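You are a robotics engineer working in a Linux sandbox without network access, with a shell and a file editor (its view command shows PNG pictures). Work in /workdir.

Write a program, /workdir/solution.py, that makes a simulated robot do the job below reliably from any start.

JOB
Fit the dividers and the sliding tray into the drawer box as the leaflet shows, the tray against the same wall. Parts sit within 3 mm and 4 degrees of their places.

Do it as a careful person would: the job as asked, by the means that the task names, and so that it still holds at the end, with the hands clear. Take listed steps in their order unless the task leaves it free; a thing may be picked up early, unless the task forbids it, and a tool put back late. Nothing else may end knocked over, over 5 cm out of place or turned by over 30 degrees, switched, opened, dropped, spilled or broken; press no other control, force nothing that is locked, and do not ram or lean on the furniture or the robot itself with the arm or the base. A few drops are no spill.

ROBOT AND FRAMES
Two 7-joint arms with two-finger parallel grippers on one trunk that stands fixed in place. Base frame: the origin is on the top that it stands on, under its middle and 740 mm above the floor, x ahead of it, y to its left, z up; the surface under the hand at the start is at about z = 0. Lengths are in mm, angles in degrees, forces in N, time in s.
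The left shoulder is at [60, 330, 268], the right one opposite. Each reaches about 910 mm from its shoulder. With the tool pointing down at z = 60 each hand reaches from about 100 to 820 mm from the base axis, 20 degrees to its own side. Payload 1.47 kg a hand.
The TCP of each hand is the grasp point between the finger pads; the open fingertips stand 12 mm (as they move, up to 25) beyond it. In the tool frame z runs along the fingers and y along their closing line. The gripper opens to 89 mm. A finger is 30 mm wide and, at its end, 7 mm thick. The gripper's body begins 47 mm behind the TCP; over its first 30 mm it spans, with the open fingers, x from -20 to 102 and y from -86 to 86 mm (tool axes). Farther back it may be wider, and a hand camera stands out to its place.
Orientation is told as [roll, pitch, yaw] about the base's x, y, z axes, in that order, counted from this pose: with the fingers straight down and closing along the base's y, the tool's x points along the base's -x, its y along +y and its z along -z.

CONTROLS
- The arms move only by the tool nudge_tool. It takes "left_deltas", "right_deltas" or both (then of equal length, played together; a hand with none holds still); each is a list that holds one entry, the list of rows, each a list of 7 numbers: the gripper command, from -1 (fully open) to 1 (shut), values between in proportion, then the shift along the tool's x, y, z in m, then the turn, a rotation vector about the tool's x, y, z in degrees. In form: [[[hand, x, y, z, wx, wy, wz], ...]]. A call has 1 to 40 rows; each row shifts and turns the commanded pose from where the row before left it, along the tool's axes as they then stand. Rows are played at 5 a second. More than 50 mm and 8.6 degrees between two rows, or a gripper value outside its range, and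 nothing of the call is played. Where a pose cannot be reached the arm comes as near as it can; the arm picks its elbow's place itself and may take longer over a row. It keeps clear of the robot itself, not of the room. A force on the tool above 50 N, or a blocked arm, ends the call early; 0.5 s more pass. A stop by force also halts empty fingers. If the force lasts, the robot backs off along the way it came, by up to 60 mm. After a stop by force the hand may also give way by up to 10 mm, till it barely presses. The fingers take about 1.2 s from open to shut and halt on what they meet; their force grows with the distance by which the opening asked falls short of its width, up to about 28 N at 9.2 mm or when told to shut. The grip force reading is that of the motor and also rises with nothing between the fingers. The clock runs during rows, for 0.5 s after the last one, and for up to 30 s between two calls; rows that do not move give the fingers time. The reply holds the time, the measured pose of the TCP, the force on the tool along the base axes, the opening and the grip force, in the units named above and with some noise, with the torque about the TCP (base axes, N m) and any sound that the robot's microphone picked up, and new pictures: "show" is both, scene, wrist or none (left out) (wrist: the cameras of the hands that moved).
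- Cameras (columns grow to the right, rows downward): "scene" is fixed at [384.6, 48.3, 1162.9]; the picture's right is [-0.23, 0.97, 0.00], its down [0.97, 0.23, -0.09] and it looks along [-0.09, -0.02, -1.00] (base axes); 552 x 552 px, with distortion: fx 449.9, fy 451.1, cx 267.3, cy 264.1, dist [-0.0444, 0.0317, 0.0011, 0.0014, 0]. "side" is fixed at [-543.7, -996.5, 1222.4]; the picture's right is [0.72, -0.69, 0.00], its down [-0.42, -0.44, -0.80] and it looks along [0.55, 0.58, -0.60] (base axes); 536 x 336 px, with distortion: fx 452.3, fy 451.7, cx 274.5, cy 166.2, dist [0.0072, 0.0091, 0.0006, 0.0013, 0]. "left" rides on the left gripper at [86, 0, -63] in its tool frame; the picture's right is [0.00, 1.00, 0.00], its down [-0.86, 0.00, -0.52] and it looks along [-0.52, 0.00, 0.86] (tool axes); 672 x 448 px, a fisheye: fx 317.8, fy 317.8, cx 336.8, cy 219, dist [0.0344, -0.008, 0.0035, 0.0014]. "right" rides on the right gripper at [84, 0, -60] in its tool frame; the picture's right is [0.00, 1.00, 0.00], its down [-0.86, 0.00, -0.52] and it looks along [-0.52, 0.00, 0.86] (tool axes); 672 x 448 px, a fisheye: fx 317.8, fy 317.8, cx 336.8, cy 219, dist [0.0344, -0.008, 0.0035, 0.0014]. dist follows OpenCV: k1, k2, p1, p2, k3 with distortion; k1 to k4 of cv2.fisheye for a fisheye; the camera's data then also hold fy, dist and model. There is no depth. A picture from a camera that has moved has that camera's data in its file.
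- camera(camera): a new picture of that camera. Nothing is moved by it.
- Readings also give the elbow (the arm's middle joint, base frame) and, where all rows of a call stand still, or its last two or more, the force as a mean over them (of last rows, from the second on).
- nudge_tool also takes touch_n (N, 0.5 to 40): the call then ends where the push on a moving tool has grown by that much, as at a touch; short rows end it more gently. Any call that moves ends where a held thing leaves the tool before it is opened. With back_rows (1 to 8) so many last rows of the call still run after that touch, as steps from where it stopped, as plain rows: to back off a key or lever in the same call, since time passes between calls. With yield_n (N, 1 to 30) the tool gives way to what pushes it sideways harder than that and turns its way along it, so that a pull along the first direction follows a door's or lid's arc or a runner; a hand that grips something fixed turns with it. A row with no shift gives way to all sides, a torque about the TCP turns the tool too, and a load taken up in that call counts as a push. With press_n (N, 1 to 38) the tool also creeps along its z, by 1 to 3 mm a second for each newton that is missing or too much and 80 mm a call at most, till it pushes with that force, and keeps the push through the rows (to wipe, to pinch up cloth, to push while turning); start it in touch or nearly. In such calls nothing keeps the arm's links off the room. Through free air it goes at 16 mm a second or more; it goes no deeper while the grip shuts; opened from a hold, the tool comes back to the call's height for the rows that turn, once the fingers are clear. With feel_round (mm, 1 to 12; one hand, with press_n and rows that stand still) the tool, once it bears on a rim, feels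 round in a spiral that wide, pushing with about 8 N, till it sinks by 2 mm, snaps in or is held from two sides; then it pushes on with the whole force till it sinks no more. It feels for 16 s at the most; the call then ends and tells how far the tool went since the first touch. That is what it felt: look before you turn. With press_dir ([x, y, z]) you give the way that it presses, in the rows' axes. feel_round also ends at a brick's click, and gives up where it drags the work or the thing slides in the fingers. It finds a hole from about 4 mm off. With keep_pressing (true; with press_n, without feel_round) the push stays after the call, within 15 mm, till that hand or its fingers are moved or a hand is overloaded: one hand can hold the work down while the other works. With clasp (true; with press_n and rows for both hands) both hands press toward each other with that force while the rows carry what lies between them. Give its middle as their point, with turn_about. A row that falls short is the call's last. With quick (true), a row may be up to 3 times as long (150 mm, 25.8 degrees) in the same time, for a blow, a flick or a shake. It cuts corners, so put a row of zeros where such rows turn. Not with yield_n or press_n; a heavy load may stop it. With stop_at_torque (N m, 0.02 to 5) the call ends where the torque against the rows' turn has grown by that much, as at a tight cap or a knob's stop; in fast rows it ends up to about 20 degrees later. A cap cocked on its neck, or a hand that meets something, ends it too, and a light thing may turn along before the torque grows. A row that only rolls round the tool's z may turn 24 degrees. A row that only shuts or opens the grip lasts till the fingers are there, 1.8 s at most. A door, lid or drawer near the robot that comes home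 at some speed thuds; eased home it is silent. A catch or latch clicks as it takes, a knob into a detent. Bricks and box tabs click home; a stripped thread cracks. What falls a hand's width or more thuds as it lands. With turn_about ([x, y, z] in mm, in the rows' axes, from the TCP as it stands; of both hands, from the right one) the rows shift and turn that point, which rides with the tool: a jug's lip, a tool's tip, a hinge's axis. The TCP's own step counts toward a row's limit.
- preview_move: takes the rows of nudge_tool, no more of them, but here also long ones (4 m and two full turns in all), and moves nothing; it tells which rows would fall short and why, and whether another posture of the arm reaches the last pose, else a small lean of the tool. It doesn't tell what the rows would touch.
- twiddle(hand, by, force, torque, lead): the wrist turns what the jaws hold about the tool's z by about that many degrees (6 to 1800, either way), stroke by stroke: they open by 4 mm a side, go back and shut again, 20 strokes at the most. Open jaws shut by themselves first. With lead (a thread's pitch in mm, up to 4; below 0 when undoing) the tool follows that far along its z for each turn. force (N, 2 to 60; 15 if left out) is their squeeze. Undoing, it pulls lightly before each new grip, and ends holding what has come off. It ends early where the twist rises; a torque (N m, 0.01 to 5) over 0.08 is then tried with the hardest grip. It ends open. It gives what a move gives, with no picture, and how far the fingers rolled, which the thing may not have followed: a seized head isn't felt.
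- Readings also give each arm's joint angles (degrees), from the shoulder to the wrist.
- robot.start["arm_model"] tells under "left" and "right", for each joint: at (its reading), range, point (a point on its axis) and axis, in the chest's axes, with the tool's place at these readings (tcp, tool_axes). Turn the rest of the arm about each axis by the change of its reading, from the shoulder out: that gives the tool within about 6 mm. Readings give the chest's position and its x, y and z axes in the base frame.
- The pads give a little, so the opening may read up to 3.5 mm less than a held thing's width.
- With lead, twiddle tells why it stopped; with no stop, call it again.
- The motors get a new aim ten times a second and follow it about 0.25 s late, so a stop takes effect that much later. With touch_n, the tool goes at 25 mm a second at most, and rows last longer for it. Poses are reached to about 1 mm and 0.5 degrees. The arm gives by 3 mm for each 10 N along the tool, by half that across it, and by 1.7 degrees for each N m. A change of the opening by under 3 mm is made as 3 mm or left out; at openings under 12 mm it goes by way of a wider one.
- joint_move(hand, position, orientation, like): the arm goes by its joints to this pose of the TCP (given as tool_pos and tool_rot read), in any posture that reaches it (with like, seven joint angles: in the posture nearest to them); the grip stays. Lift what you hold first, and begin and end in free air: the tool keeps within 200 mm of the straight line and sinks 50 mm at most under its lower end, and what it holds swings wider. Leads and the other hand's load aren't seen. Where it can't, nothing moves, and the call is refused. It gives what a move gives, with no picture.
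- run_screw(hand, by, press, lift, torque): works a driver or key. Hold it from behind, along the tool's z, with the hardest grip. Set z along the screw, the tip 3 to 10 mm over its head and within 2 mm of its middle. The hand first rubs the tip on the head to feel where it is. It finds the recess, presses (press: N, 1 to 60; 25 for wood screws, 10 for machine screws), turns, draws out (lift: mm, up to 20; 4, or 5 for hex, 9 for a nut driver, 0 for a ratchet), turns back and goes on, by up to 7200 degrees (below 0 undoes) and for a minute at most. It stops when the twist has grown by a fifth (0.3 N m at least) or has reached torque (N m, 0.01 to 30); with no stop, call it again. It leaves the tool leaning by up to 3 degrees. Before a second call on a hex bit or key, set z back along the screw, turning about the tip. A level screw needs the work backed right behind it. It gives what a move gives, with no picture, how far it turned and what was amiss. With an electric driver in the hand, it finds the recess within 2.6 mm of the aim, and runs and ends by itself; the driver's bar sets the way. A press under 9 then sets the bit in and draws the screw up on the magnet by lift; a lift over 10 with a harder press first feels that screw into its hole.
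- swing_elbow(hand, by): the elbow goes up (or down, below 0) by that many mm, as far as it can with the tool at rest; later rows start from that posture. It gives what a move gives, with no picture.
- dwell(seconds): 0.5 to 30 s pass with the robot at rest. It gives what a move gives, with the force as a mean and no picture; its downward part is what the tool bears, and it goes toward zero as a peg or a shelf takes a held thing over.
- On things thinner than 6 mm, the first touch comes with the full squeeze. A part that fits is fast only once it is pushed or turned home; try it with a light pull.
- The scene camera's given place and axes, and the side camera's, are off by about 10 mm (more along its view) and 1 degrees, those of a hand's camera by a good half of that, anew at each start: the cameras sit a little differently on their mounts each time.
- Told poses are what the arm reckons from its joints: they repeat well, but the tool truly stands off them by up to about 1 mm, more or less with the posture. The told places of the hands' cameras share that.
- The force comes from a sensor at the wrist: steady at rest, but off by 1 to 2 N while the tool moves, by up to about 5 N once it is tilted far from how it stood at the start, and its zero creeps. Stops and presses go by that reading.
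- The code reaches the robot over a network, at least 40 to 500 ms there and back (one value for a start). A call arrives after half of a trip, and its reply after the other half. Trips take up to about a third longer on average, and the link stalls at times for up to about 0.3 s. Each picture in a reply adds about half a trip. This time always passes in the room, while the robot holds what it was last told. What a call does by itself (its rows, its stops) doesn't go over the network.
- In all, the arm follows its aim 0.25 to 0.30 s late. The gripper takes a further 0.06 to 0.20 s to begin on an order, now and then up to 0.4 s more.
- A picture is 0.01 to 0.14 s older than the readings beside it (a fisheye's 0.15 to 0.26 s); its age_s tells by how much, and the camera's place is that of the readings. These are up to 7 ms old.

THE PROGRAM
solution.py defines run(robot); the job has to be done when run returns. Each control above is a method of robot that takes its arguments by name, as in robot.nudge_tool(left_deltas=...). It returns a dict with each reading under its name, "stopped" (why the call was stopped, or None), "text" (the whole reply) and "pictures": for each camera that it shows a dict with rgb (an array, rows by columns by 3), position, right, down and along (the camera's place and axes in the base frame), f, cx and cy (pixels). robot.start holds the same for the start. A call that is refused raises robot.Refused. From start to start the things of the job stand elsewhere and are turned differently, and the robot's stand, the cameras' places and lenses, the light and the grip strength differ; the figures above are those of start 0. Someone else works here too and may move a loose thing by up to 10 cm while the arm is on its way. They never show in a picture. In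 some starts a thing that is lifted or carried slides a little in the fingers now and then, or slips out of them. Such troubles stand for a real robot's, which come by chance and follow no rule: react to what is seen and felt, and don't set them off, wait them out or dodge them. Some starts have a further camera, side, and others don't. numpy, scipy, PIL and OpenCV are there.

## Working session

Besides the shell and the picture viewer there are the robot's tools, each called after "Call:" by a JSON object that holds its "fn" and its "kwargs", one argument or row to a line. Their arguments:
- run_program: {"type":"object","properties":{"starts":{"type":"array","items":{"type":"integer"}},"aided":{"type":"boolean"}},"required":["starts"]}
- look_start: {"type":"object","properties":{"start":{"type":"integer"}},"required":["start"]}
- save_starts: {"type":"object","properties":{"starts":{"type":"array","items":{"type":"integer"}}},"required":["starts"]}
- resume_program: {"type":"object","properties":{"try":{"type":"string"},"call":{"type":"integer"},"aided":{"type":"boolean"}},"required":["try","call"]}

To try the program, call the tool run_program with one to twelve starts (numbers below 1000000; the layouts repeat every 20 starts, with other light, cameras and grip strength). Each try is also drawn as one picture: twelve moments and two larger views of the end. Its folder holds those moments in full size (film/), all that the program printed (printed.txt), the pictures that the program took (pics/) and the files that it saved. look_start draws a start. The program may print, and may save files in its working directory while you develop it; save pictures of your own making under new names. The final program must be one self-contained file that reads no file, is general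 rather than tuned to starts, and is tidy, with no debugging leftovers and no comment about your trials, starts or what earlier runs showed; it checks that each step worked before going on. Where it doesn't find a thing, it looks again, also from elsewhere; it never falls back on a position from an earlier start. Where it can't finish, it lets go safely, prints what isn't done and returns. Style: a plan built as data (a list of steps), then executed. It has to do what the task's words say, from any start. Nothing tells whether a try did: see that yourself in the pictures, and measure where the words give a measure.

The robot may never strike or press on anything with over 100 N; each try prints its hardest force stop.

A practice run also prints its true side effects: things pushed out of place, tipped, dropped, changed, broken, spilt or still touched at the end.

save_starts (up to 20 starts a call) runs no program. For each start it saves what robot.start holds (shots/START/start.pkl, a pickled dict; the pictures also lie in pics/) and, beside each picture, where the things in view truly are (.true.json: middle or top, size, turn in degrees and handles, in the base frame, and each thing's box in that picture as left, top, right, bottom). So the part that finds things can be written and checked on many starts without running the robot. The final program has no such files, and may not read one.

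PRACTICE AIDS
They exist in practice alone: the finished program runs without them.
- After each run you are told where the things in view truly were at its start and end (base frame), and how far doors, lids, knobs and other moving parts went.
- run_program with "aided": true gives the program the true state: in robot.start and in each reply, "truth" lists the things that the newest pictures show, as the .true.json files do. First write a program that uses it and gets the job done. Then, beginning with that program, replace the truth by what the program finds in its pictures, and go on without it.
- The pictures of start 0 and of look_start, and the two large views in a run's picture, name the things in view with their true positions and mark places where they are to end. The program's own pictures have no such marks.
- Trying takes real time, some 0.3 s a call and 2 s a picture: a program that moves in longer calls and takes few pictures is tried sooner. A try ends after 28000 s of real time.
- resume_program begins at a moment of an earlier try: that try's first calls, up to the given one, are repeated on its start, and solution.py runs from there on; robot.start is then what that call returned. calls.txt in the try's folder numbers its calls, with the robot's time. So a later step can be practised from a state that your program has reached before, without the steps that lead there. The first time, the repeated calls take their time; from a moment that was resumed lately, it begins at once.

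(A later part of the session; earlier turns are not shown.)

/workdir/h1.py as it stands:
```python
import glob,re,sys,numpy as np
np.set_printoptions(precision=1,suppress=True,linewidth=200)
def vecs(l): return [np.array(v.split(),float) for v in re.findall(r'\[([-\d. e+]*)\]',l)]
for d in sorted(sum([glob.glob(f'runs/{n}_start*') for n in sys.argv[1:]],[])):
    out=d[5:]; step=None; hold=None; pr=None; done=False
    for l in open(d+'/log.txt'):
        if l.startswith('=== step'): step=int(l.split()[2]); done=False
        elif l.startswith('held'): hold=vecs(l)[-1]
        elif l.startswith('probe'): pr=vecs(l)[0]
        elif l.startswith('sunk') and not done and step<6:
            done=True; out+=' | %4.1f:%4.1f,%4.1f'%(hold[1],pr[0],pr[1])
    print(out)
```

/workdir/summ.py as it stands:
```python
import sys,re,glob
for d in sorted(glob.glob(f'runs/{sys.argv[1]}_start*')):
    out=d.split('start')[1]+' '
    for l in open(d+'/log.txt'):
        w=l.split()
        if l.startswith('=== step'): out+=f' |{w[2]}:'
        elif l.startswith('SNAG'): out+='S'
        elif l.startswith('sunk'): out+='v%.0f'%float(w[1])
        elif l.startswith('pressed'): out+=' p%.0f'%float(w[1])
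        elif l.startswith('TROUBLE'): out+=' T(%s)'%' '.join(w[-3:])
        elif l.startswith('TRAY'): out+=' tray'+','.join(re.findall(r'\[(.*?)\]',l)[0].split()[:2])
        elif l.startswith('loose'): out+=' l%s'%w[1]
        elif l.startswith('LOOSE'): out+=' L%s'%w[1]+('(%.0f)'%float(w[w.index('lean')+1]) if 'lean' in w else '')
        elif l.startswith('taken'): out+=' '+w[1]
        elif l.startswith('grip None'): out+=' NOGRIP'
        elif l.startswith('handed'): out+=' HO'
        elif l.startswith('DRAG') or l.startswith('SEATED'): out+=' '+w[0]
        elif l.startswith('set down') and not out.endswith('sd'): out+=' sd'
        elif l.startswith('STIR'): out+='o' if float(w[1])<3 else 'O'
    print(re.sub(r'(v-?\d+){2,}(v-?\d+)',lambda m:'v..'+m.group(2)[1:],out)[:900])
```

Call:
{"fn": "run_program", "kwargs": {
  "starts": [212,213,214,215,216,217,218,219,220,221,222,223]
}}

```text
start 212: the program ran to its end; ended at 556 s after 325 calls; force stops 0; side effects: none; picture: runs/026_start212/film.png
truly, at the start (base frame, mm): long divider middle [371.0, 243.0, 35.0], turned 0.0 degrees; long divider middle [371.0, 351.0, 35.0], turned 0.0 degrees; cross divider middle [371.0, 171.0, 35.0], turned 0.0 degrees; cross divider middle [371.0, 207.0, 35.0], turned 0.0 degrees; cross divider middle [371.0, 279.0, 35.0], turned 0.0 degrees; cross divider middle [371.0, 315.0, 35.0], turned 0.0 degrees; sliding tray middle [371.0, -271.0, 30.0], turned -90.0 degrees; tray divider middle [301.0, -364.0, 27.0], turned 0.0 degrees; tray divider middle [441.0, -364.0, 27.0], turned 0.0 degrees; tray divider middle [371.0, -404.0, 27.0], turned 0.0 degrees; drawer box middle [371.0, -26.0, 62.0], turned -90.0 degrees; drawer kit board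 middle [371.0, -26.0, 13.0], turned -90.0 degrees; drawer leaflet middle [643.0, -344.0, 133.0], turned -90.0 degrees; carton leaflet middle [676.0, 145.0, 133.0], turned 90.0 degrees
truly, at the end (base frame, mm): long divider middle [341.0, -26.0, 43.0], turned -90.0 degrees; long divider middle [421.0, -26.0, 43.0], turned -90.0 degrees; cross divider middle [381.0, 59.0, 43.0], turned 0.0 degrees; cross divider middle [381.0, -110.0, 43.0], turned 0.0 degrees; cross divider middle [381.0, -54.0, 43.0], turned 0.0 degrees; cross divider middle [381.0, 2.0, 43.0], turned 0.0 degrees; sliding tray middle [381.0, 62.0, 83.0], turned -90.0 degrees; tray divider middle [323.0, 63.0, 85.0], turned 90.0 degrees; tray divider middle [381.0, 63.0, 85.0], turned 90.0 degrees; tray divider middle [439.0, 63.0, 85.0], turned 90.0 degrees; drawer leaflet middle [643.0, -344.0, 133.0], turned -90.0 degrees
Done: each part was felt or seen to be in its place.

clock 556.2

start 213: the program ran to its end; ended at 595 s after 328 calls; force stops 0; side effects: none; picture: runs/026_start213/film.png
truly, at the start (base frame, mm): long divider middle [371.0, 293.0, 35.0], turned 0.0 degrees; long divider middle [371.0, 401.0, 35.0], turned 0.0 degrees; cross divider middle [371.0, 221.0, 35.0], turned 0.0 degrees; cross divider middle [371.0, 257.0, 35.0], turned 0.0 degrees; cross divider middle [371.0, 329.0, 35.0], turned 0.0 degrees; cross divider middle [371.0, 365.0, 35.0], turned 0.0 degrees; sliding tray middle [371.0, -221.0, 30.0], turned -90.0 degrees; tray divider middle [301.0, -314.0, 27.0], turned 0.0 degrees; tray divider middle [441.0, -314.0, 27.0], turned 0.0 degrees; tray divider middle [371.0, -354.0, 27.0], turned 0.0 degrees; drawer box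 middle [371.0, 24.0, 62.0], turned -90.0 degrees; drawer kit board middle [371.0, 24.0, 13.0], turned -90.0 degrees; drawer leaflet middle [648.0, -315.0, 133.0], turned -91.0 degrees
truly, at the end (base frame, mm): long divider middle [341.0, 24.0, 43.0], turned -90.0 degrees; long divider middle [421.0, 24.0, 43.0], turned -90.0 degrees; cross divider middle [381.0, 108.0, 43.0], turned 0.0 degrees; cross divider middle [381.0, -59.0, 43.0], turned 0.0 degrees; cross divider middle [381.0, -4.0, 43.0], turned 0.0 degrees; cross divider middle [381.0, 52.0, 43.0], turned 0.0 degrees; sliding tray middle [381.0, 112.0, 83.0], turned -90.0 degrees; tray divider middle [323.0, 113.0, 85.0], turned 90.0 degrees; tray divider middle [381.0, 113.0, 85.0], turned 90.0 degrees; tray divider middle [439.0, 113.0, 85.0], turned 90.0 degrees; drawer leaflet middle [648.0, -315.0, 133.0], turned -91.0 degrees
Done: each part was felt or seen to be in its place.

clock 595.0

start 214: the program ran to its end; ended at 605 s after 361 calls; force stops 0; side effects: none; picture: runs/026_start214/film.png
truly, at the start (base frame, mm): long divider middle [371.0, 293.0, 35.0], turned 0.0 degrees; long divider middle [371.0, 401.0, 35.0], turned 0.0 degrees; cross divider middle [371.0, 221.0, 35.0], turned 0.0 degrees; cross divider middle [371.0, 257.0, 35.0], turned 0.0 degrees; cross divider middle [371.0, 329.0, 35.0], turned 0.0 degrees; cross divider middle [371.0, 365.0, 35.0], turned 0.0 degrees; sliding tray middle [371.0, -221.0, 30.0], turned -90.0 degrees; tray divider middle [301.0, -314.0, 27.0], turned 0.0 degrees; tray divider middle [441.0, -314.0, 27.0], turned 0.0 degrees; tray divider middle [371.0, -354.0, 27.0], turned 0.0 degrees; drawer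 box middle [371.0, 24.0, 62.0], turned -90.0 degrees; drawer kit board middle [371.0, 24.0, 13.0], turned -90.0 degrees; drawer leaflet middle [644.0, -305.0, 133.0], turned -89.0 degrees; carton leaflet middle [676.0, 195.0, 133.0], turned 90.0 degrees
truly, at the end (base frame, mm): long divider middle [341.0, 24.0, 43.0], turned -90.0 degrees; long divider middle [421.0, 24.0, 43.0], turned -90.0 degrees; cross divider middle [381.0, 109.0, 43.0], turned 0.0 degrees; cross divider middle [381.0, -60.0, 43.0], turned 0.0 degrees; cross divider middle [381.0, -4.0, 43.0], turned 0.0 degrees; cross divider middle [381.0, 52.0, 43.0], turned 0.0 degrees; sliding tray middle [382.0, 112.0, 83.0], turned -90.0 degrees; tray divider middle [382.0, 113.0, 85.0], turned 90.0 degrees; tray divider middle [325.0, 113.0, 85.0], turned 90.0 degrees; tray divider middle [440.0, 113.0, 85.0], turned 90.0 degrees; drawer leaflet middle [644.0, -305.0, 133.0], turned -89.0 degrees
Trouble: the part slipped out of the fingers
Trouble: the part slipped out of the fingers
Done: each part was felt or seen to be in its place.

clock 604.6

start 215: the program ran to its end; ended at 475 s after 280 calls; force stops 0; side effects: none; picture: runs/026_start215/film.png
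truly, at the start (base frame, mm): long divider middle [371.0, 393.0, 35.0], turned 0.0 degrees; long divider middle [371.0, 501.0, 35.0], turned 0.0 degrees; cross divider middle [371.0, 321.0, 35.0], turned 0.0 degrees; cross divider middle [371.0, 357.0, 35.0], turned 0.0 degrees; cross divider middle [371.0, 429.0, 35.0], turned 0.0 degrees; cross divider middle [371.0, 465.0, 35.0], turned 0.0 degrees; sliding tray middle [371.0, -121.0, 30.0], turned -90.0 degrees; tray divider middle [301.0, -214.0, 27.0], turned 0.0 degrees; tray divider middle [441.0, -214.0, 27.0], turned 0.0 degrees; tray divider middle [371.0, -254.0, 27.0], turned 0.0 degrees; drawer leaflet middle [652.0, -172.0, 133.0], turned -93.0 degrees; drawer box middle [371.0, 124.0, 62.0], turned -90.0 degrees; drawer kit board middle [371.0, 124.0, 13.0], turned -90.0 degrees; carton leaflet middle [676.0, 295.0, 133.0], turned 90.0 degrees
truly, at the end (base frame, mm): long divider middle [341.0, 124.0, 43.0], turned -90.0 degrees; long divider middle [421.0, 124.0, 43.0], turned -90.0 degrees; cross divider middle [381.0, 208.0, 43.0], turned 0.0 degrees; cross divider middle [381.0, 40.0, 43.0], turned 0.0 degrees; cross divider middle [381.0, 96.0, 43.0], turned 0.0 degrees; cross divider middle [381.0, 152.0, 43.0], turned 0.0 degrees; sliding tray middle [421.0, -142.0, 30.0], turned -90.0 degrees; tray divider middle [301.0, -214.0, 27.0], turned 0.0 degrees; tray divider middle [445.0, -214.0, 27.0], turned 0.0 degrees; tray divider middle [371.0, -254.0, 27.0], turned 0.0 degrees; drawer box middle [371.0, 124.0, 62.0], turned -90.0 degrees; drawer kit board middle [371.0, 124.0, 13.0], turned -90.0 degrees; carton leaflet middle [676.0, 295.0, 133.0], turned 90.0 degrees
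Trouble: the sliding tray is no longer where it was
Trouble: the fingers did not get down round the sliding tray
Trouble: the fingers did not get down round the sliding tray
Trouble: the fingers did not get down round the sliding tray
Trouble: the fingers did not get down round the sliding tray
Trouble: the fingers did not get down round the sliding tray
Trouble: the fingers did not get down round the sliding tray
Trouble: the fingers did not get down round the sliding tray
Trouble: the fingers did not get down round the sliding tray
Trouble: the fingers did not get down round the sliding tray
Not done: install sliding tray; install tray divider; install tray divider; install tray divider; align sliding tray

clock 474.7

start 216: the program ran to its end; ended at 4540 s after 1318 calls; force stops 0; side effects: none; picture: runs/026_start216/film.png
truly, at the start (base frame, mm): long divider middle [371.0, 293.0, 35.0], turned 0.0 degrees; long divider middle [371.0, 401.0, 35.0], turned 0.0 degrees; cross divider middle [371.0, 221.0, 35.0], turned 0.0 degrees; cross divider middle [371.0, 257.0, 35.0], turned 0.0 degrees; cross divider middle [371.0, 329.0, 35.0], turned 0.0 degrees; cross divider middle [371.0, 365.0, 35.0], turned 0.0 degrees; sliding tray middle [371.0, -221.0, 30.0], turned -90.0 degrees; tray divider middle [301.0, -314.0, 27.0], turned 0.0 degrees; tray divider middle [441.0, -314.0, 27.0], turned 0.0 degrees; tray divider middle [371.0, -354.0, 27.0], turned 0.0 degrees; drawer box middle [371.0, 24.0, 62.0], turned -90.0 degrees; drawer kit board middle [371.0, 24.0, 13.0], turned -90.0 degrees; carton leaflet middle [676.0, 195.0, 133.0], turned 90.0 degrees; drawer leaflet middle [643.0, -311.0, 133.0], turned -88.0 degrees
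truly, at the end (base frame, mm): long divider middle [341.0, 24.0, 43.0], turned -90.0 degrees; long divider middle [421.0, 24.0, 43.0], turned -90.0 degrees; cross divider middle [381.0, 108.0, 43.0], turned 180.0 degrees; cross divider middle [381.0, -60.0, 43.0], turned 0.0 degrees; cross divider middle [381.0, -4.0, 43.0], turned 0.0 degrees; cross divider middle [381.0, 52.0, 43.0], turned 0.0 degrees; sliding tray middle [382.0, 112.0, 83.0], turned -90.0 degrees; tray divider middle [382.0, 112.0, 85.0], turned 90.0 degrees; tray divider middle [324.0, 112.0, 85.0], turned 90.0 degrees; tray divider middle [440.0, 112.0, 85.0], turned 90.0 degrees; drawer leaflet middle [643.0, -311.0, 133.0], turned -88.0 degrees
truly, parts that move: parts carton back top flap turns from 90 (shut) to 0 (open) degrees: 0 at the start, 0 to 0 on the way, 0 at the end; parts carton right top flap turns from 90 (shut) to 0 (open) degrees: -0 at the start, -0 to -0 on the way, -0 at the end
Trouble: the part slipped out of the fingers
Trouble: the part slipped out of the fingers
Trouble: the part slipped out of the fingers
Trouble: the part slipped out of the fingers
Trouble: the left hand was stopped
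Trouble: the cross divider could not be got hold of
Trouble: the cross divider could not be got hold of
Trouble: the cross divider could not be got hold of
Trouble: the part slipped out of the fingers
Trouble: the part slipped out of the fingers
Done: each part was felt or seen to be in its place.

clock 4540.0

start 217: the program ran to its end; ended at 808 s after 401 calls; force stops 0; side effects: none; picture: runs/026_start217/film.png
truly, at the start (base frame, mm): long divider middle [371.0, 193.0, 35.0], turned 0.0 degrees; long divider middle [371.0, 301.0, 35.0], turned 0.0 degrees; cross divider middle [371.0, 121.0, 35.0], turned 0.0 degrees; cross divider middle [371.0, 157.0, 35.0], turned 0.0 degrees; cross divider middle [371.0, 229.0, 35.0], turned 0.0 degrees; cross divider middle [371.0, 265.0, 35.0], turned 0.0 degrees; sliding tray middle [327.0, -317.0, 30.0], turned 91.0 degrees; tray divider middle [301.0, -414.0, 27.0], turned 0.0 degrees; tray divider middle [441.0, -414.0, 27.0], turned 0.0 degrees; tray divider middle [371.0, -454.0, 27.0], turned 0.0 degrees; drawer box middle [371.0, -76.0, 62.0], turned -90.0 degrees; drawer kit board middle [371.0, -76.0, 13.0], turned -90.0 degrees; drawer leaflet middle [643.0, -358.0, 133.0], turned -89.0 degrees; carton leaflet middle [676.0, 95.0, 133.0], turned 90.0 degrees
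truly, at the end (base frame, mm): long divider middle [341.0, -76.0, 43.0], turned -90.0 degrees; long divider middle [421.0, -76.0, 43.0], turned -90.0 degrees; cross divider middle [381.0, 8.0, 43.0], turned 0.0 degrees; cross divider middle [381.0, -160.0, 43.0], turned 0.0 degrees; cross divider middle [381.0, -104.0, 43.0], turned 0.0 degrees; cross divider middle [381.0, -48.0, 43.0], turned 0.0 degrees; sliding tray middle [381.0, 12.0, 83.0], turned 90.0 degrees; tray divider middle [323.0, 13.0, 85.0], turned 90.0 degrees; tray divider middle [381.0, 13.0, 85.0], turned 90.0 degrees; tray divider middle [439.0, 13.0, 85.0], turned 90.0 degrees; drawer leaflet middle [643.0, -358.0, 133.0], turned -89.0 degrees
Trouble: the part slipped out of the fingers
Trouble: the part slipped out of the fingers
Trouble: the part slipped out of the fingers
Trouble: the right hand was stopped
Done: each part was felt or seen to be in its place.

clock 807.4

start 218: the program ran to its end; ended at 551 s after 313 calls; force stops 0; side effects: none; picture: runs/026_start218/film.png
truly, at the start (base frame, mm): long divider middle [371.0, 293.0, 35.0], turned 0.0 degrees; long divider middle [371.0, 401.0, 35.0], turned 0.0 degrees; cross divider middle [371.0, 221.0, 35.0], turned 0.0 degrees; cross divider middle [371.0, 257.0, 35.0], turned 0.0 degrees; cross divider middle [371.0, 329.0, 35.0], turned 0.0 degrees; cross divider middle [371.0, 365.0, 35.0], turned 0.0 degrees; sliding tray middle [371.0, -221.0, 30.0], turned -90.0 degrees; tray divider middle [301.0, -314.0, 27.0], turned 0.0 degrees; tray divider middle [441.0, -314.0, 27.0], turned 0.0 degrees; tray divider middle [371.0, -354.0, 27.0], turned 0.0 degrees; drawer box middle [371.0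, 24.0, 62.0], turned -90.0 degrees; drawer kit board middle [371.0, 24.0, 13.0], turned -90.0 degrees; carton leaflet middle [676.0, 195.0, 133.0], turned 90.0 degrees; drawer leaflet middle [643.0, -303.0, 133.0], turned -90.0 degrees
truly, at the end (base frame, mm): long divider middle [341.0, 24.0, 43.0], turned -90.0 degrees; long divider middle [421.0, 24.0, 43.0], turned -90.0 degrees; cross divider middle [381.0, 108.0, 43.0], turned 0.0 degrees; cross divider middle [381.0, -60.0, 43.0], turned 0.0 degrees; cross divider middle [381.0, -4.0, 43.0], turned 0.0 degrees; cross divider middle [381.0, 52.0, 43.0], turned 0.0 degrees; sliding tray middle [382.0, 112.0, 83.0], turned -90.0 degrees; tray divider middle [382.0, 113.0, 85.0], turned 90.0 degrees; tray divider middle [323.0, 113.0, 85.0], turned 90.0 degrees; tray divider middle [440.0, 113.0, 85.0], turned 90.0 degrees; drawer leaflet middle [643.0, -303.0, 133.0], turned -90.0 degrees
Done: each part was felt or seen to be in its place.

clock 550.9

start 219: the program ran to its end; ended at 622 s after 337 calls; force stops 0; side effects: none; picture: runs/026_start219/film.png
truly, at the start (base frame, mm): long divider middle [371.0, 293.0, 35.0], turned 0.0 degrees; long divider middle [371.0, 401.0, 35.0], turned 0.0 degrees; cross divider middle [371.0, 221.0, 35.0], turned 0.0 degrees; cross divider middle [371.0, 257.0, 35.0], turned 0.0 degrees; cross divider middle [371.0, 329.0, 35.0], turned 0.0 degrees; cross divider middle [371.0, 365.0, 35.0], turned 0.0 degrees; sliding tray middle [371.0, -221.0, 30.0], turned -90.0 degrees; tray divider middle [301.0, -314.0, 27.0], turned 0.0 degrees; tray divider middle [441.0, -314.0, 27.0], turned 0.0 degrees; tray divider middle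 [371.0, -354.0, 27.0], turned 0.0 degrees; drawer leaflet middle [653.0, -283.0, 133.0], turned -89.0 degrees; drawer box middle [371.0, 24.0, 62.0], turned -90.0 degrees; drawer kit board middle [371.0, 24.0, 13.0], turned -90.0 degrees; carton leaflet middle [676.0, 195.0, 133.0], turned 90.0 degrees; label feeder middle [834.0, -155.0, 38.0], turned 90.0 degrees
truly, at the end (base frame, mm): long divider middle [341.0, 24.0, 43.0], turned -90.0 degrees; long divider middle [421.0, 24.0, 43.0], turned -90.0 degrees; cross divider middle [381.0, 108.0, 43.0], turned 0.0 degrees; cross divider middle [381.0, -60.0, 43.0], turned 0.0 degrees; cross divider middle [381.0, -4.0, 43.0], turned 0.0 degrees; cross divider middle [381.0, 52.0, 43.0], turned 0.0 degrees; sliding tray middle [381.0, 112.0, 83.0], turned -90.0 degrees; tray divider middle [323.0, 113.0, 85.0], turned 90.0 degrees; tray divider middle [381.0, 113.0, 85.0], turned 90.0 degrees; tray divider middle [439.0, 113.0, 85.0], turned 90.0 degrees; drawer leaflet middle [653.0, -283.0, 133.0], turned -89.0 degrees
Done: each part was felt or seen to be in its place.

clock 622.0

start 220: the program ran to its end; ended at 556 s after 321 calls; force stops 0; side effects: none; picture: runs/026_start220/film.png
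truly, at the start (base frame, mm): long divider middle [371.0, 393.0, 35.0], turned 0.0 degrees; long divider middle [371.0, 501.0, 35.0], turned 0.0 degrees; cross divider middle [371.0, 321.0, 35.0], turned 0.0 degrees; cross divider middle [371.0, 357.0, 35.0], turned 0.0 degrees; cross divider middle [371.0, 429.0, 35.0], turned 0.0 degrees; cross divider middle [371.0, 465.0, 35.0], turned 0.0 degrees; sliding tray middle [371.0, -121.0, 30.0], turned -90.0 degrees; tray divider middle [301.0, -214.0, 27.0], turned 0.0 degrees; tray divider middle [441.0, -214.0, 27.0], turned 0.0 degrees; tray divider middle [371.0, -254.0, 27.0], turned 0.0 degrees; drawer box middle [371.0, 124.0, 62.0], turned -90.0 degrees; drawer kit board middle [371.0, 124.0, 13.0], turned -90.0 degrees; drawer leaflet middle [639.0, -222.0, 133.0], turned -91.0 degrees; carton leaflet middle [676.0, 295.0, 133.0], turned 90.0 degrees
truly, at the end (base frame, mm): long divider middle [341.0, 124.0, 43.0], turned -90.0 degrees; long divider middle [421.0, 124.0, 43.0], turned -90.0 degrees; cross divider middle [381.0, 208.0, 43.0], turned 0.0 degrees; cross divider middle [381.0, 40.0, 43.0], turned 0.0 degrees; cross divider middle [381.0, 96.0, 43.0], turned 0.0 degrees; cross divider middle [381.0, 152.0, 43.0], turned 0.0 degrees; sliding tray middle [382.0, 212.0, 83.0], turned -90.0 degrees; tray divider middle [382.0, 213.0, 85.0], turned 90.0 degrees; tray divider middle [324.0, 213.0, 85.0], turned 90.0 degrees; tray divider middle [440.0, 213.0, 85.0], turned 90.0 degrees; drawer box middle [371.0, 124.0, 62.0], turned -90.0 degrees; drawer leaflet middle [639.0, -222.0, 133.0], turned -91.0 degrees; drawer kit board middle [371.0, 124.0, 13.0], turned -90.0 degrees; carton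 leaflet middle [676.0, 295.0, 133.0], turned 90.0 degrees
Done: each part was felt or seen to be in its place.

clock 556.3

start 221: the program ran to its end; ended at 662 s after 313 calls; force stops 0; side effects: none; picture: runs/026_start221/film.png
truly, at the start (base frame, mm): long divider middle [371.0, 293.0, 35.0], turned 0.0 degrees; long divider middle [371.0, 401.0, 35.0], turned 0.0 degrees; cross divider middle [371.0, 221.0, 35.0], turned 0.0 degrees; cross divider middle [371.0, 257.0, 35.0], turned 0.0 degrees; cross divider middle [371.0, 329.0, 35.0], turned 0.0 degrees; cross divider middle [371.0, 365.0, 35.0], turned 0.0 degrees; sliding tray middle [371.0, -221.0, 30.0], turned -90.0 degrees; tray divider middle [301.0, -314.0, 27.0], turned 0.0 degrees; tray divider middle [441.0, -314.0, 27.0], turned 0.0 degrees; tray divider middle [371.0, -354.0, 27.0], turned 0.0 degrees; drawer box middle [371.0, 24.0, 62.0], turned -90.0 degrees; drawer kit board middle [371.0, 24.0, 13.0], turned -90.0 degrees; drawer leaflet middle [654.0, -299.0, 133.0], turned -91.0 degrees
truly, at the end (base frame, mm): long divider middle [341.0, 24.0, 43.0], turned -90.0 degrees; long divider middle [421.0, 24.0, 43.0], turned -90.0 degrees; cross divider middle [381.0, 108.0, 43.0], turned 0.0 degrees; cross divider middle [381.0, -60.0, 43.0], turned 0.0 degrees; cross divider middle [381.0, -4.0, 43.0], turned 0.0 degrees; cross divider middle [381.0, 52.0, 43.0], turned 0.0 degrees; sliding tray middle [382.0, 112.0, 83.0], turned -90.0 degrees; tray divider middle [382.0, 112.0, 85.0], turned 90.0 degrees; tray divider middle [324.0, 113.0, 85.0], turned 90.0 degrees; tray divider middle [440.0, 113.0, 85.0], turned 90.0 degrees; drawer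 leaflet middle [654.0, -299.0, 133.0], turned -91.0 degrees
Done: each part was felt or seen to be in its place.

clock 662.0

start 222: the program ran to its end; ended at 647 s after 329 calls; force stops 0; side effects: none; picture: runs/026_start222/film.png
truly, at the start (base frame, mm): long divider middle [371.0, 343.0, 35.0], turned 0.0 degrees; long divider middle [371.0, 451.0, 35.0], turned 0.0 degrees; cross divider middle [371.0, 271.0, 35.0], turned 0.0 degrees; cross divider middle [371.0, 307.0, 35.0], turned 0.0 degrees; cross divider middle [371.0, 379.0, 35.0], turned 0.0 degrees; cross divider middle [371.0, 415.0, 35.0], turned 0.0 degrees; sliding tray middle [371.0, -171.0, 30.0], turned -90.0 degrees; tray divider middle [301.0, -264.0, 27.0], turned 0.0 degrees; tray divider middle [441.0, -264.0, 27.0], turned 0.0 degrees; tray divider middle [371.0, -304.0, 27.0], turned 0.0 degrees; drawer box middle [371.0, 74.0, 62.0], turned -90.0 degrees; drawer kit board middle [371.0, 74.0, 13.0], turned -90.0 degrees; drawer leaflet middle [656.0, -278.0, 133.0], turned -91.0 degrees
truly, at the end (base frame, mm): long divider middle [341.0, 74.0, 43.0], turned -90.0 degrees; long divider middle [421.0, 74.0, 43.0], turned -90.0 degrees; cross divider middle [381.0, 158.0, 43.0], turned 0.0 degrees; cross divider middle [381.0, -10.0, 43.0], turned 0.0 degrees; cross divider middle [381.0, 46.0, 43.0], turned 0.0 degrees; cross divider middle [381.0, 102.0, 43.0], turned 0.0 degrees; sliding tray middle [381.0, 162.0, 83.0], turned -90.0 degrees; tray divider middle [323.0, 162.0, 85.0], turned 90.0 degrees; tray divider middle [381.0, 162.0, 85.0], turned 90.0 degrees; tray divider middle [439.0, 162.0, 85.0], turned 90.0 degrees; drawer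 leaflet middle [656.0, -278.0, 133.0], turned -91.0 degrees
Done: each part was felt or seen to be in its place.

clock 646.8

start 223: the program ran to its end; ended at 670 s after 345 calls; force stops 0; side effects: none; picture: runs/026_start223/film.png
truly, at the start (base frame, mm): long divider middle [371.0, 193.0, 35.0], turned 0.0 degrees; long divider middle [371.0, 301.0, 35.0], turned 0.0 degrees; cross divider middle [371.0, 121.0, 35.0], turned 0.0 degrees; cross divider middle [371.0, 157.0, 35.0], turned 0.0 degrees; cross divider middle [371.0, 229.0, 35.0], turned 0.0 degrees; cross divider middle [371.0, 265.0, 35.0], turned 0.0 degrees; sliding tray middle [371.0, -321.0, 30.0], turned -90.0 degrees; tray divider middle [301.0, -414.0, 27.0], turned 0.0 degrees; tray divider middle [441.0, -414.0, 27.0], turned 0.0 degrees; tray divider middle [371.0, -454.0, 27.0], turned 0.0 degrees; drawer box middle [371.0, -76.0, 62.0], turned -90.0 degrees; drawer kit board middle [371.0, -76.0, 13.0], turned -90.0 degrees; drawer leaflet middle [648.0, -405.0, 133.0], turned -88.0 degrees; carton leaflet middle [676.0, 95.0, 133.0], turned 90.0 degrees
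truly, at the end (base frame, mm): long divider middle [341.0, -76.0, 43.0], turned -90.0 degrees; long divider middle [421.0, -76.0, 43.0], turned -90.0 degrees; cross divider middle [381.0, 8.0, 43.0], turned 0.0 degrees; cross divider middle [381.0, -160.0, 43.0], turned 0.0 degrees; cross divider middle [381.0, -104.0, 43.0], turned 0.0 degrees; cross divider middle [381.0, -47.0, 43.0], turned 0.0 degrees; sliding tray middle [382.0, 12.0, 83.0], turned -90.0 degrees; tray divider middle [382.0, 13.0, 85.0], turned 90.0 degrees; tray divider middle [323.0, 13.0, 85.0], turned 90.0 degrees; tray divider middle [440.0, 13.0, 85.0], turned 90.0 degrees; drawer leaflet middle [648.0, -405.0, 133.0], turned -88.0 degrees
Trouble: the part slipped out of the fingers
Trouble: the part slipped out of the fingers
Done: each part was felt or seen to be in its place.

clock 670.2
```

```bash
cd /workdir; python3 summ.py 026; python3 h1.py 026; awk '/=== step 6/,0' runs/026_start215/log.txt | grep -v "tray divider \[" | sed -n '/^calibrated/,$p' | cut -c1-200 | head -42
```

```text
212  |0:v-0 p-1 |1:v-0 p-1 |2:v-0 p-1 |3:v0 p-1 |4:ov-0 p-1 |5:v20v0 p-1 |6:v-0 tray0.94,-0.27 |7:ov0 p-0 |8:v0 p-0 |9:ov-0 p-0 |10: tray0.36,-0.17
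213  |0:v0 p0 |1:v0 p1 |2:ov21v0 p1 |3:v0 p1 |4:v21v0 p0 |5:v20v1 p0 |6:v0 tray0.75,-0.86 |7:v0 p-1 |8:ov-0 p-1 |9:v0 p-1 |10: tray-0.41,0.06
214  |0: T(of the fingers)v..6 p-0 |1:v0 p-0 |2: T(of the fingers)v..5 p0 |3:v..4 p0 |4:v0 p-0 |5:v0 p0 |6:v..6 tray0.35,-0.08 |7:v0 p-0 |8:v-0 p-0 |9:ov-0 p-0 |10: tray1.63,-0.06
215  |0:v0 p-1 |1:v..3 p-1 |2:v20v-0 p-1 |3:v21v0 p-1 |4:v20v0 p-1 |5:v-0 p-1 |6: T(where it was) T(the sliding tray) T(the sliding tray) T(the sliding tray) T(the sliding tray) T(the sliding tray) T(the sliding tray) T(the sliding tray) T(the sliding tray) T(the sliding tray)
216  |0: T(of the fingers)v0 p-0 |1: T(of the fingers) l0.63 L0.69(19) top T(of the fingers) l0.67 L0.67(19) top sd l0.60 L0.65(1) topv0 p-1 |2:v0 p-1 |3:v..10 p-1 |4:v-0 p-1 |5: T(of the fingers) l0.69 L0.77(91) NOGRIP DRAG l0.82 L0.83(90) NOGRIP DRAG l0.86 L0.85(90) edges l0.78 L0.81(90) NOGRIP DRAG l0.83 L0.84(90) edges l0.81 L0.82(91) NOGRIP DRAG l0.83 L0.85(90) T(hand was stopped) l0.82 L0.81(91) NOGRIP DRAG l0.84 L0.83(89) edges l0.81 L0.81(90) NOGRIP DRAG l0.85 L0.82(90) edges l0.81 L0.80(90) NOGRIP DRAG l0.82 L0.82(91) edges l0.84 L0.80(90) NOGRIP DRAG l0.83 L0.83(90) edges l0.82 L0.81(90) NOGRIP DRAG l0.84 L0.80(90) edges T(got hold of) l0.79 L0.79(91) NOGRIP DRAG l0.83 L0.83(89) edges l0.78 L0.78(90) NOGRIP DRAG l0.84 L0.81(90) edges l0.81 L0.78(90) NOGRIP DRAG l0.83 L0.83(90) edges l0.79 L0.79(90) NOGRIP DRAG l0.81 L0.82(90) edges l0.78 L0.75(91) NOGRIP DRAG l0.79 L0.78(91) NO
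217  |0:v..16 p-1 |1:v0 p-1 |2: T(of the fingers) T(of the fingers) l0.57 L0.64(1) topv0 p-1 |3:v-0 p-1 |4:v..0 p-1 |5:v..0 p-1 |6:v0 tray0.,-0.02 |7:v..4 p-1 |8: T(of the fingers) T(hand was stopped)v..2 p-1 |9:v0 p-1 |10: tray0.41,0.15
218  |0:ov0 p-0 |1:ov-0 p-0 |2:v20v0 p-0 |3:v0 p-0 |4:v-0 p-0 |5:v-0 p-0 |6:v0 tray0.52,-0.45 |7:v0 p-1 |8:v0 p-1 |9:v0 p-1 |10: tray0.73,0.01
219  |0:v0 p-1 |1:ov..3 p-1 |2:v..0 p-0 |3:v0 p-1 |4:v..4 p-0 |5:v-0 p-1 |6:v0 tray0.4,-0.14 |7:v-0 p-1 |8:v-0 p-1 |9:v0 p-1 |10: tray0.73,-0.14
220  |0:v0 p-1 |1:v-0 p-1 |2:v21v-0 p-1 |3:v21v0 p-1 |4:v0 p-1 |5:v-0 p-1 |6:v0 tray0.46,-0.19 |7:v0 p-1 |8:v-0 p-1 |9:oov16v-0 p-1 |10: tray1.41,0.11
221  |0:v0 p-1 |1:v0 p-1 |2:v-0 p-1 |3:v0 p-1 |4:v20v-0 p-1 |5:v0 p-0 |6:v0 tray0.89,-0.23 |7:v-0 p-1 |8:v-0 p-1 |9:ov0 p-1 |10: tray1.3,-0.03
222  |0:v0 p-0 |1:v..0 p-0 |2:v20v0 p-0 |3:v-0 p-0 |4:v24v1 p-0 |5:ov..0 p-0 |6:v0 tray0.48,-0.19 |7:v-0 p-1 |8:ov0 p-1 |9:ov0 p-1 |10: tray0.62,-0.03
223  |0:v-0 p-0 |1:v0 p-0 |2:v21v-0 p-0 |3:v-0 p-0 |4: T(of the fingers)v0 p-0 |5: T(of the fingers)v-0 p-0 |6:v0 tray0.15,-0.07 |7:v..3 p-0 |8:v..2 p-0 |9:v0 p-0 |10: tray0.88,-0.15
026_start212 |  0.3: 0.4, 0.4 |  0.1:-0.1,-0.0 |  0.1: 0.0, 0.7 |  0.2: 0.1, 0.1 | -0.0: 0.5, 0.5 |  0.1: 0.5,-0.1
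026_start213 | -0.2: 0.2,-2.4 | -0.3:-0.6, 0.4 | -0.1: 0.1,-0.3 | -0.1:-0.2,-0.7 | -0.1: 0.3,-0.2 | -0.2: 0.0, 0.4
026_start214 |  0.2: 0.0, 0.1 |  0.1:-0.6, 1.9 | -0.0:-0.2, 0.0 |  0.1: 0.1, 0.4 |  0.0: 0.5,-0.1 |  0.1: 0.6, 0.1
026_start215 | -0.4: 0.9,-1.6 | -0.4: 0.4,-0.5 | -0.3: 0.4,-0.5 | -0.2:-0.3, 0.1 | -0.2:-0.1, 0.4 | -0.4:-0.0,-0.2
026_start216 | -0.0: 0.4,-0.1 | -0.0:-0.5,-0.2 | -0.0:-0.3, 0.3 |  0.1: 0.1, 0.5 |  0.1: 0.1, 0.1 | -0.0: 0.6,-2.3
026_start217 | -0.0: 0.0, 1.0 | -0.0: 0.0, 0.7 | -0.0: 0.1,-0.3 | -0.1: 0.1, 2.5 | -0.1: 0.1, 0.1 | -0.2: 0.2,-0.0
026_start218 |  0.5:-0.0, 0.8 |  0.6:-0.2, 0.2 |  0.5: 0.2, 1.3 |  0.6: 0.1, 0.2 |  0.5:-0.6, 1.3 |  0.5:-0.0, 1.2
026_start219 | -0.3: 0.3,-0.1 | -0.1: 0.0,-0.3 | -0.2: 0.4,-0.5 | -0.3:-0.1, 0.3 | -0.3: 0.0,-0.1 | -0.2: 0.1, 0.4
026_start220 | -0.8: 0.0, 0.5 | -0.7:-0.3, 0.0 | -0.6:-0.1, 0.2 | -0.7: 0.0, 0.1 | -0.6: 0.4,-0.5 | -0.5: 0.2, 0.1
026_start221 |  0.3: 0.3,-0.9 |  0.3:-0.5, 1.6 |  0.4: 0.2,-0.1 |  0.4:-0.1, 0.0 |  0.4: 0.2,-0.4 |  0.3:-0.0,-1.0
026_start222 |  0.1: 0.1,-0.1 | -0.0: 0.3,-0.4 | -0.1:-0.3, 0.0 | -0.0: 0.0, 0.1 | -0.0: 0.7,-0.2 | -0.2: 0.3,-0.5
026_start223 |  0.4: 0.2,-0.2 |  0.1: 0.3,-0.2 |  0.2: 0.1, 0.2 |  0.3: 0.3,-0.1 |  0.3:-0.2, 0.1 |  0.2: 0.7,-0.8
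calibrated [380.92 125.   104.01   0.     0.    -0.08] 1.00 0.94 [-5.69 -3.33 11.62 -0.21 -0.07  0.21]
  . r [381.78  60.01 274.     0.05   0.    90.39] err [-0.68  0.09 -0.6   0.05  0.    0.01] f [ 0.2  0.3 -0.3] [-0.05  0.05  0.  ] gap 88.80 t 354.80  
  . r [ 440.57 -115.09  274.      0.      0.    179.92] err [ 0.13  0.39  0.5   0.2   0.3  -0.22] f [-0.1  0.3 -0.1] [-0.04  0.    0.  ] gap 88.80 t 358.20 PIC 
  . r [ 440.4  -235.09  274.      0.      0.    179.92] err [-0.6   0.19 -0.1  -0.1   0.2  -0.02] f [0.  0.1 0. ] [-0.02  0.    0.01] gap 88.80 t 360.00 PIC 
    sliding tray [ 370.89 -120.32   46.67    0.      0.     -0.11] 0.95 0.75 True False
    sliding tray [ 441.62 -120.39   46.      0.      0.     -0.14] 0.66 0.22 True True
    sliding tray [ 306.93 -120.05   46.19    0.      0.     -0.18] 0.71 0.04 True True
  . r [ 396.85 -173.9   194.      0.      0.    179.89] err [-0.35  0.1  -0.3   0.1  -0.1  -0.09] f [-0.1  0.3  0. ] [-0.05 -0.01  0.01] gap 22.40 t 362.10  
  . r [ 396.85 -173.9   103.      0.      0.    179.89] err [-0.25 -0.    0.2   0.   -0.1  -0.19] f [0.  0.  0.1] [-0.01  0.01  0.  ] gap 22.40 t 363.60 PIC 
close [ 370.71 -125.46   49.56    0.      0.    179.83] 0.27 0.02 [-0.18 -5.14  1.56  0.    0.   -0.05]
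TROUBLE the sliding tray is no longer where it was
  . r [ 396.73 -173.9   274.      0.     -0.05  179.79] err [ 0.07 -0.2  -0.2   0.    0.05  0.01] f [ 0.   0.2 -0.3] [-0.03  0.01  0.  ] gap 22.40 t 365.30  
  . r [ 440.57 -115.09  274.      0.      0.    179.92] err [ 0.03  0.59  0.4  -0.1  -0.1   0.28] f [0.1 0.  0. ] [-0.01  0.02  0.  ] gap 22.40 t 366.80 PIC 
  . r [ 440.4  -235.09  274.      0.      0.    179.92] err [-0.2  -0.51  0.1  -0.1   0.    0.28] f [ 0.1  0.2 -0.1] [-0.03  0.03  0.01] gap 22.40 t 368.60 PIC 
    sliding tray [ 421.5  -141.43   47.19    0.      0.     -0.39] 0.96 0.72 True False
    sliding tray [ 358.17 -140.93   46.5     0.      0.     -0.4 ] 0.84 0.20 True True
    sliding tray [ 491.48 -141.85   46.41    0.      0.     -0.42] 0.79 0.10 True True
  . r [ 447.21 -195.13  194.      0.      0.    179.61] err [ 0.19 -0.07  0.    0.   -0.2   0.09] f [0.2 0.2 0.1] [-0.03  0.03  0.  ] gap 22.40 t 370.80  
  . r [ 447.21 -195.13  103.      0.      0.    179.61] err [-0.01  0.13  0.4  -0.1  -0.1   0.09] f [0.1 0.3 0.1] [-0.05  0.02  0.01] gap 22.40 t 372.30 PIC 
close [ 421.89 -141.19   47.43    0.      0.    179.65] 0.95 0.64 [ 0.39  0.24 -0.57  0.    0.    0.04]
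  . r [ 421.6  -189.19   79.89    0.      0.    179.65] err [ 0.   -0.11  0.11 -0.1   0.    0.05] f [0.2 0.2 0.1] [-0.03  0.04  0.  ] gap 22.40 t 373.30  
  . r [ 421.6  -189.25   48.84   -0.05    0.    179.67] err [ 0.8   0.35 10.36  0.05 -0.1   0.03] f [0.3 0.4 0.7] [-0.07  0.02  0.02] gap 22.40 t 375.20  stopped in row 7 (right hand): the force on th
TROUBLE the fingers did not get down round the sliding tray
  . r [ 422.4 -188.9  274.     0.    -0.1  179.7] err [-2.2  0.2 -0.2 -0.1  0.1  0. ] f [0.2 0.2 0.1] [-0.04  0.03  0.  ] gap 22.40 t 377.10  
  . r [ 440.57 -115.09  274.      0.      0.    179.92] err [-0.27 -0.11  0.   -0.1   0.   -0.22] f [0.1 0.2 0. ] [-0.04  0.01  0.01] gap 22.40 t 378.50 PIC 
  . r [ 440.4  -235.09  274.      0.      0.    179.92] err [-0.2  -0.51 -0.1   0.3   0.2  -0.22] f [0.1 0.2 0. ] [-0.03  0.02  0.  ] gap 22.40 t 380.10 PIC 
    sliding tray [ 421.61 -141.53   46.52    0.      0.     -0.39] 0.94 0.71 True False
    sliding tray [ 357.51 -141.01   45.75    0.      0.     -0.37] 0.83 0.21 True True
    sliding tray [ 491.   -141.9    45.49    0.      0.     -0.4 ] 0.77 0.14 True True
  . r [ 447.31 -195.23  194.      0.      0.    179.61] err [-0.91  0.13  0.1   0.3   0.1   0.09] f [0.  0.4 0.2] [-0.07  0.01  0.  ] gap 22.40 t 382.20  
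  . r [ 447.31 -195.23  103.      0.      0.    179.61] err [-0.41 -0.17 -0.3  -0.2  -0.2   0.09] f [0.1 0.2 0.1] [-0.03  0.04  0.01] gap 22.40 t 383.80 PIC 
close [ 421.84 -141.17   47.29    0.      0.    179.63] 0.94 0.69 [ 0.23  0.36 -0.71  0.    0.    0.02]
  . r [ 421.53 -189.16   79.89    0.      0.    179.63] err [ 0.07  0.06  0.21 -0.2  -0.1   0.07] f [0.2 0.1 0.2] [-0.02  0.04  0.01] gap 22.40 t 384.80  
  . r [ 421.57 -189.13   48.79   -0.1    -0.05  179.67] err [ 0.33  0.23 10.31  0.   -0.15  0.03] f [0.4 0.1 0.6] [-0.03  0.01  0.01] gap 22.40 t 386.70  stopped in row 7 (right hand): the force on th
TROUBLE the fingers did not get down round the sliding tray
  . r [ 421.9 -188.9  274.    -0.1   -0.2  179.7] err [-1.3  0.1  0.2 -0.1  0.2  0. ] f [0.2 0.1 0. ] [-0.03  0.04  0.  ] gap 22.40 t 388.50  
  . r [ 440.57 -115.09  274.      0.      0.    179.92] err [-0.07  0.49 -0.1   0.2   0.   -0.32] f [0.2 0.  0.2] [0.   0.03 0.01] gap 22.40 t 389.80 PIC 
  . r [ 440.4  -235.09  274.      0.      0.    179.92] err [ 0.   -0.01 -0.2   0.1   0.1  -0.02] f [0.2 0.2 0.1] [-0.03  0.03  0.01] gap 22.40 t 391.60 PIC 
    sliding tray [ 421.97 -141.62   47.61    0.      0.     -0.34] 0.95 0.69 True False
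    sliding tray [ 358.94 -141.17   47.07    0.      0.     -0.38] 0.84 0.18 True True
    sliding tray [ 491.95 -141.97   46.98    0.      0.     -0.3 ] 0.80 0.07 True True
  . r [ 447.72 -195.3   194.      0.      0.    179.66] err [-0.32 -0.    0.2   0.1   0.    0.24] f [0.2 0.1 0.6] [-0.01  0.04  0.  ] gap 22.40 t 393.80  
```

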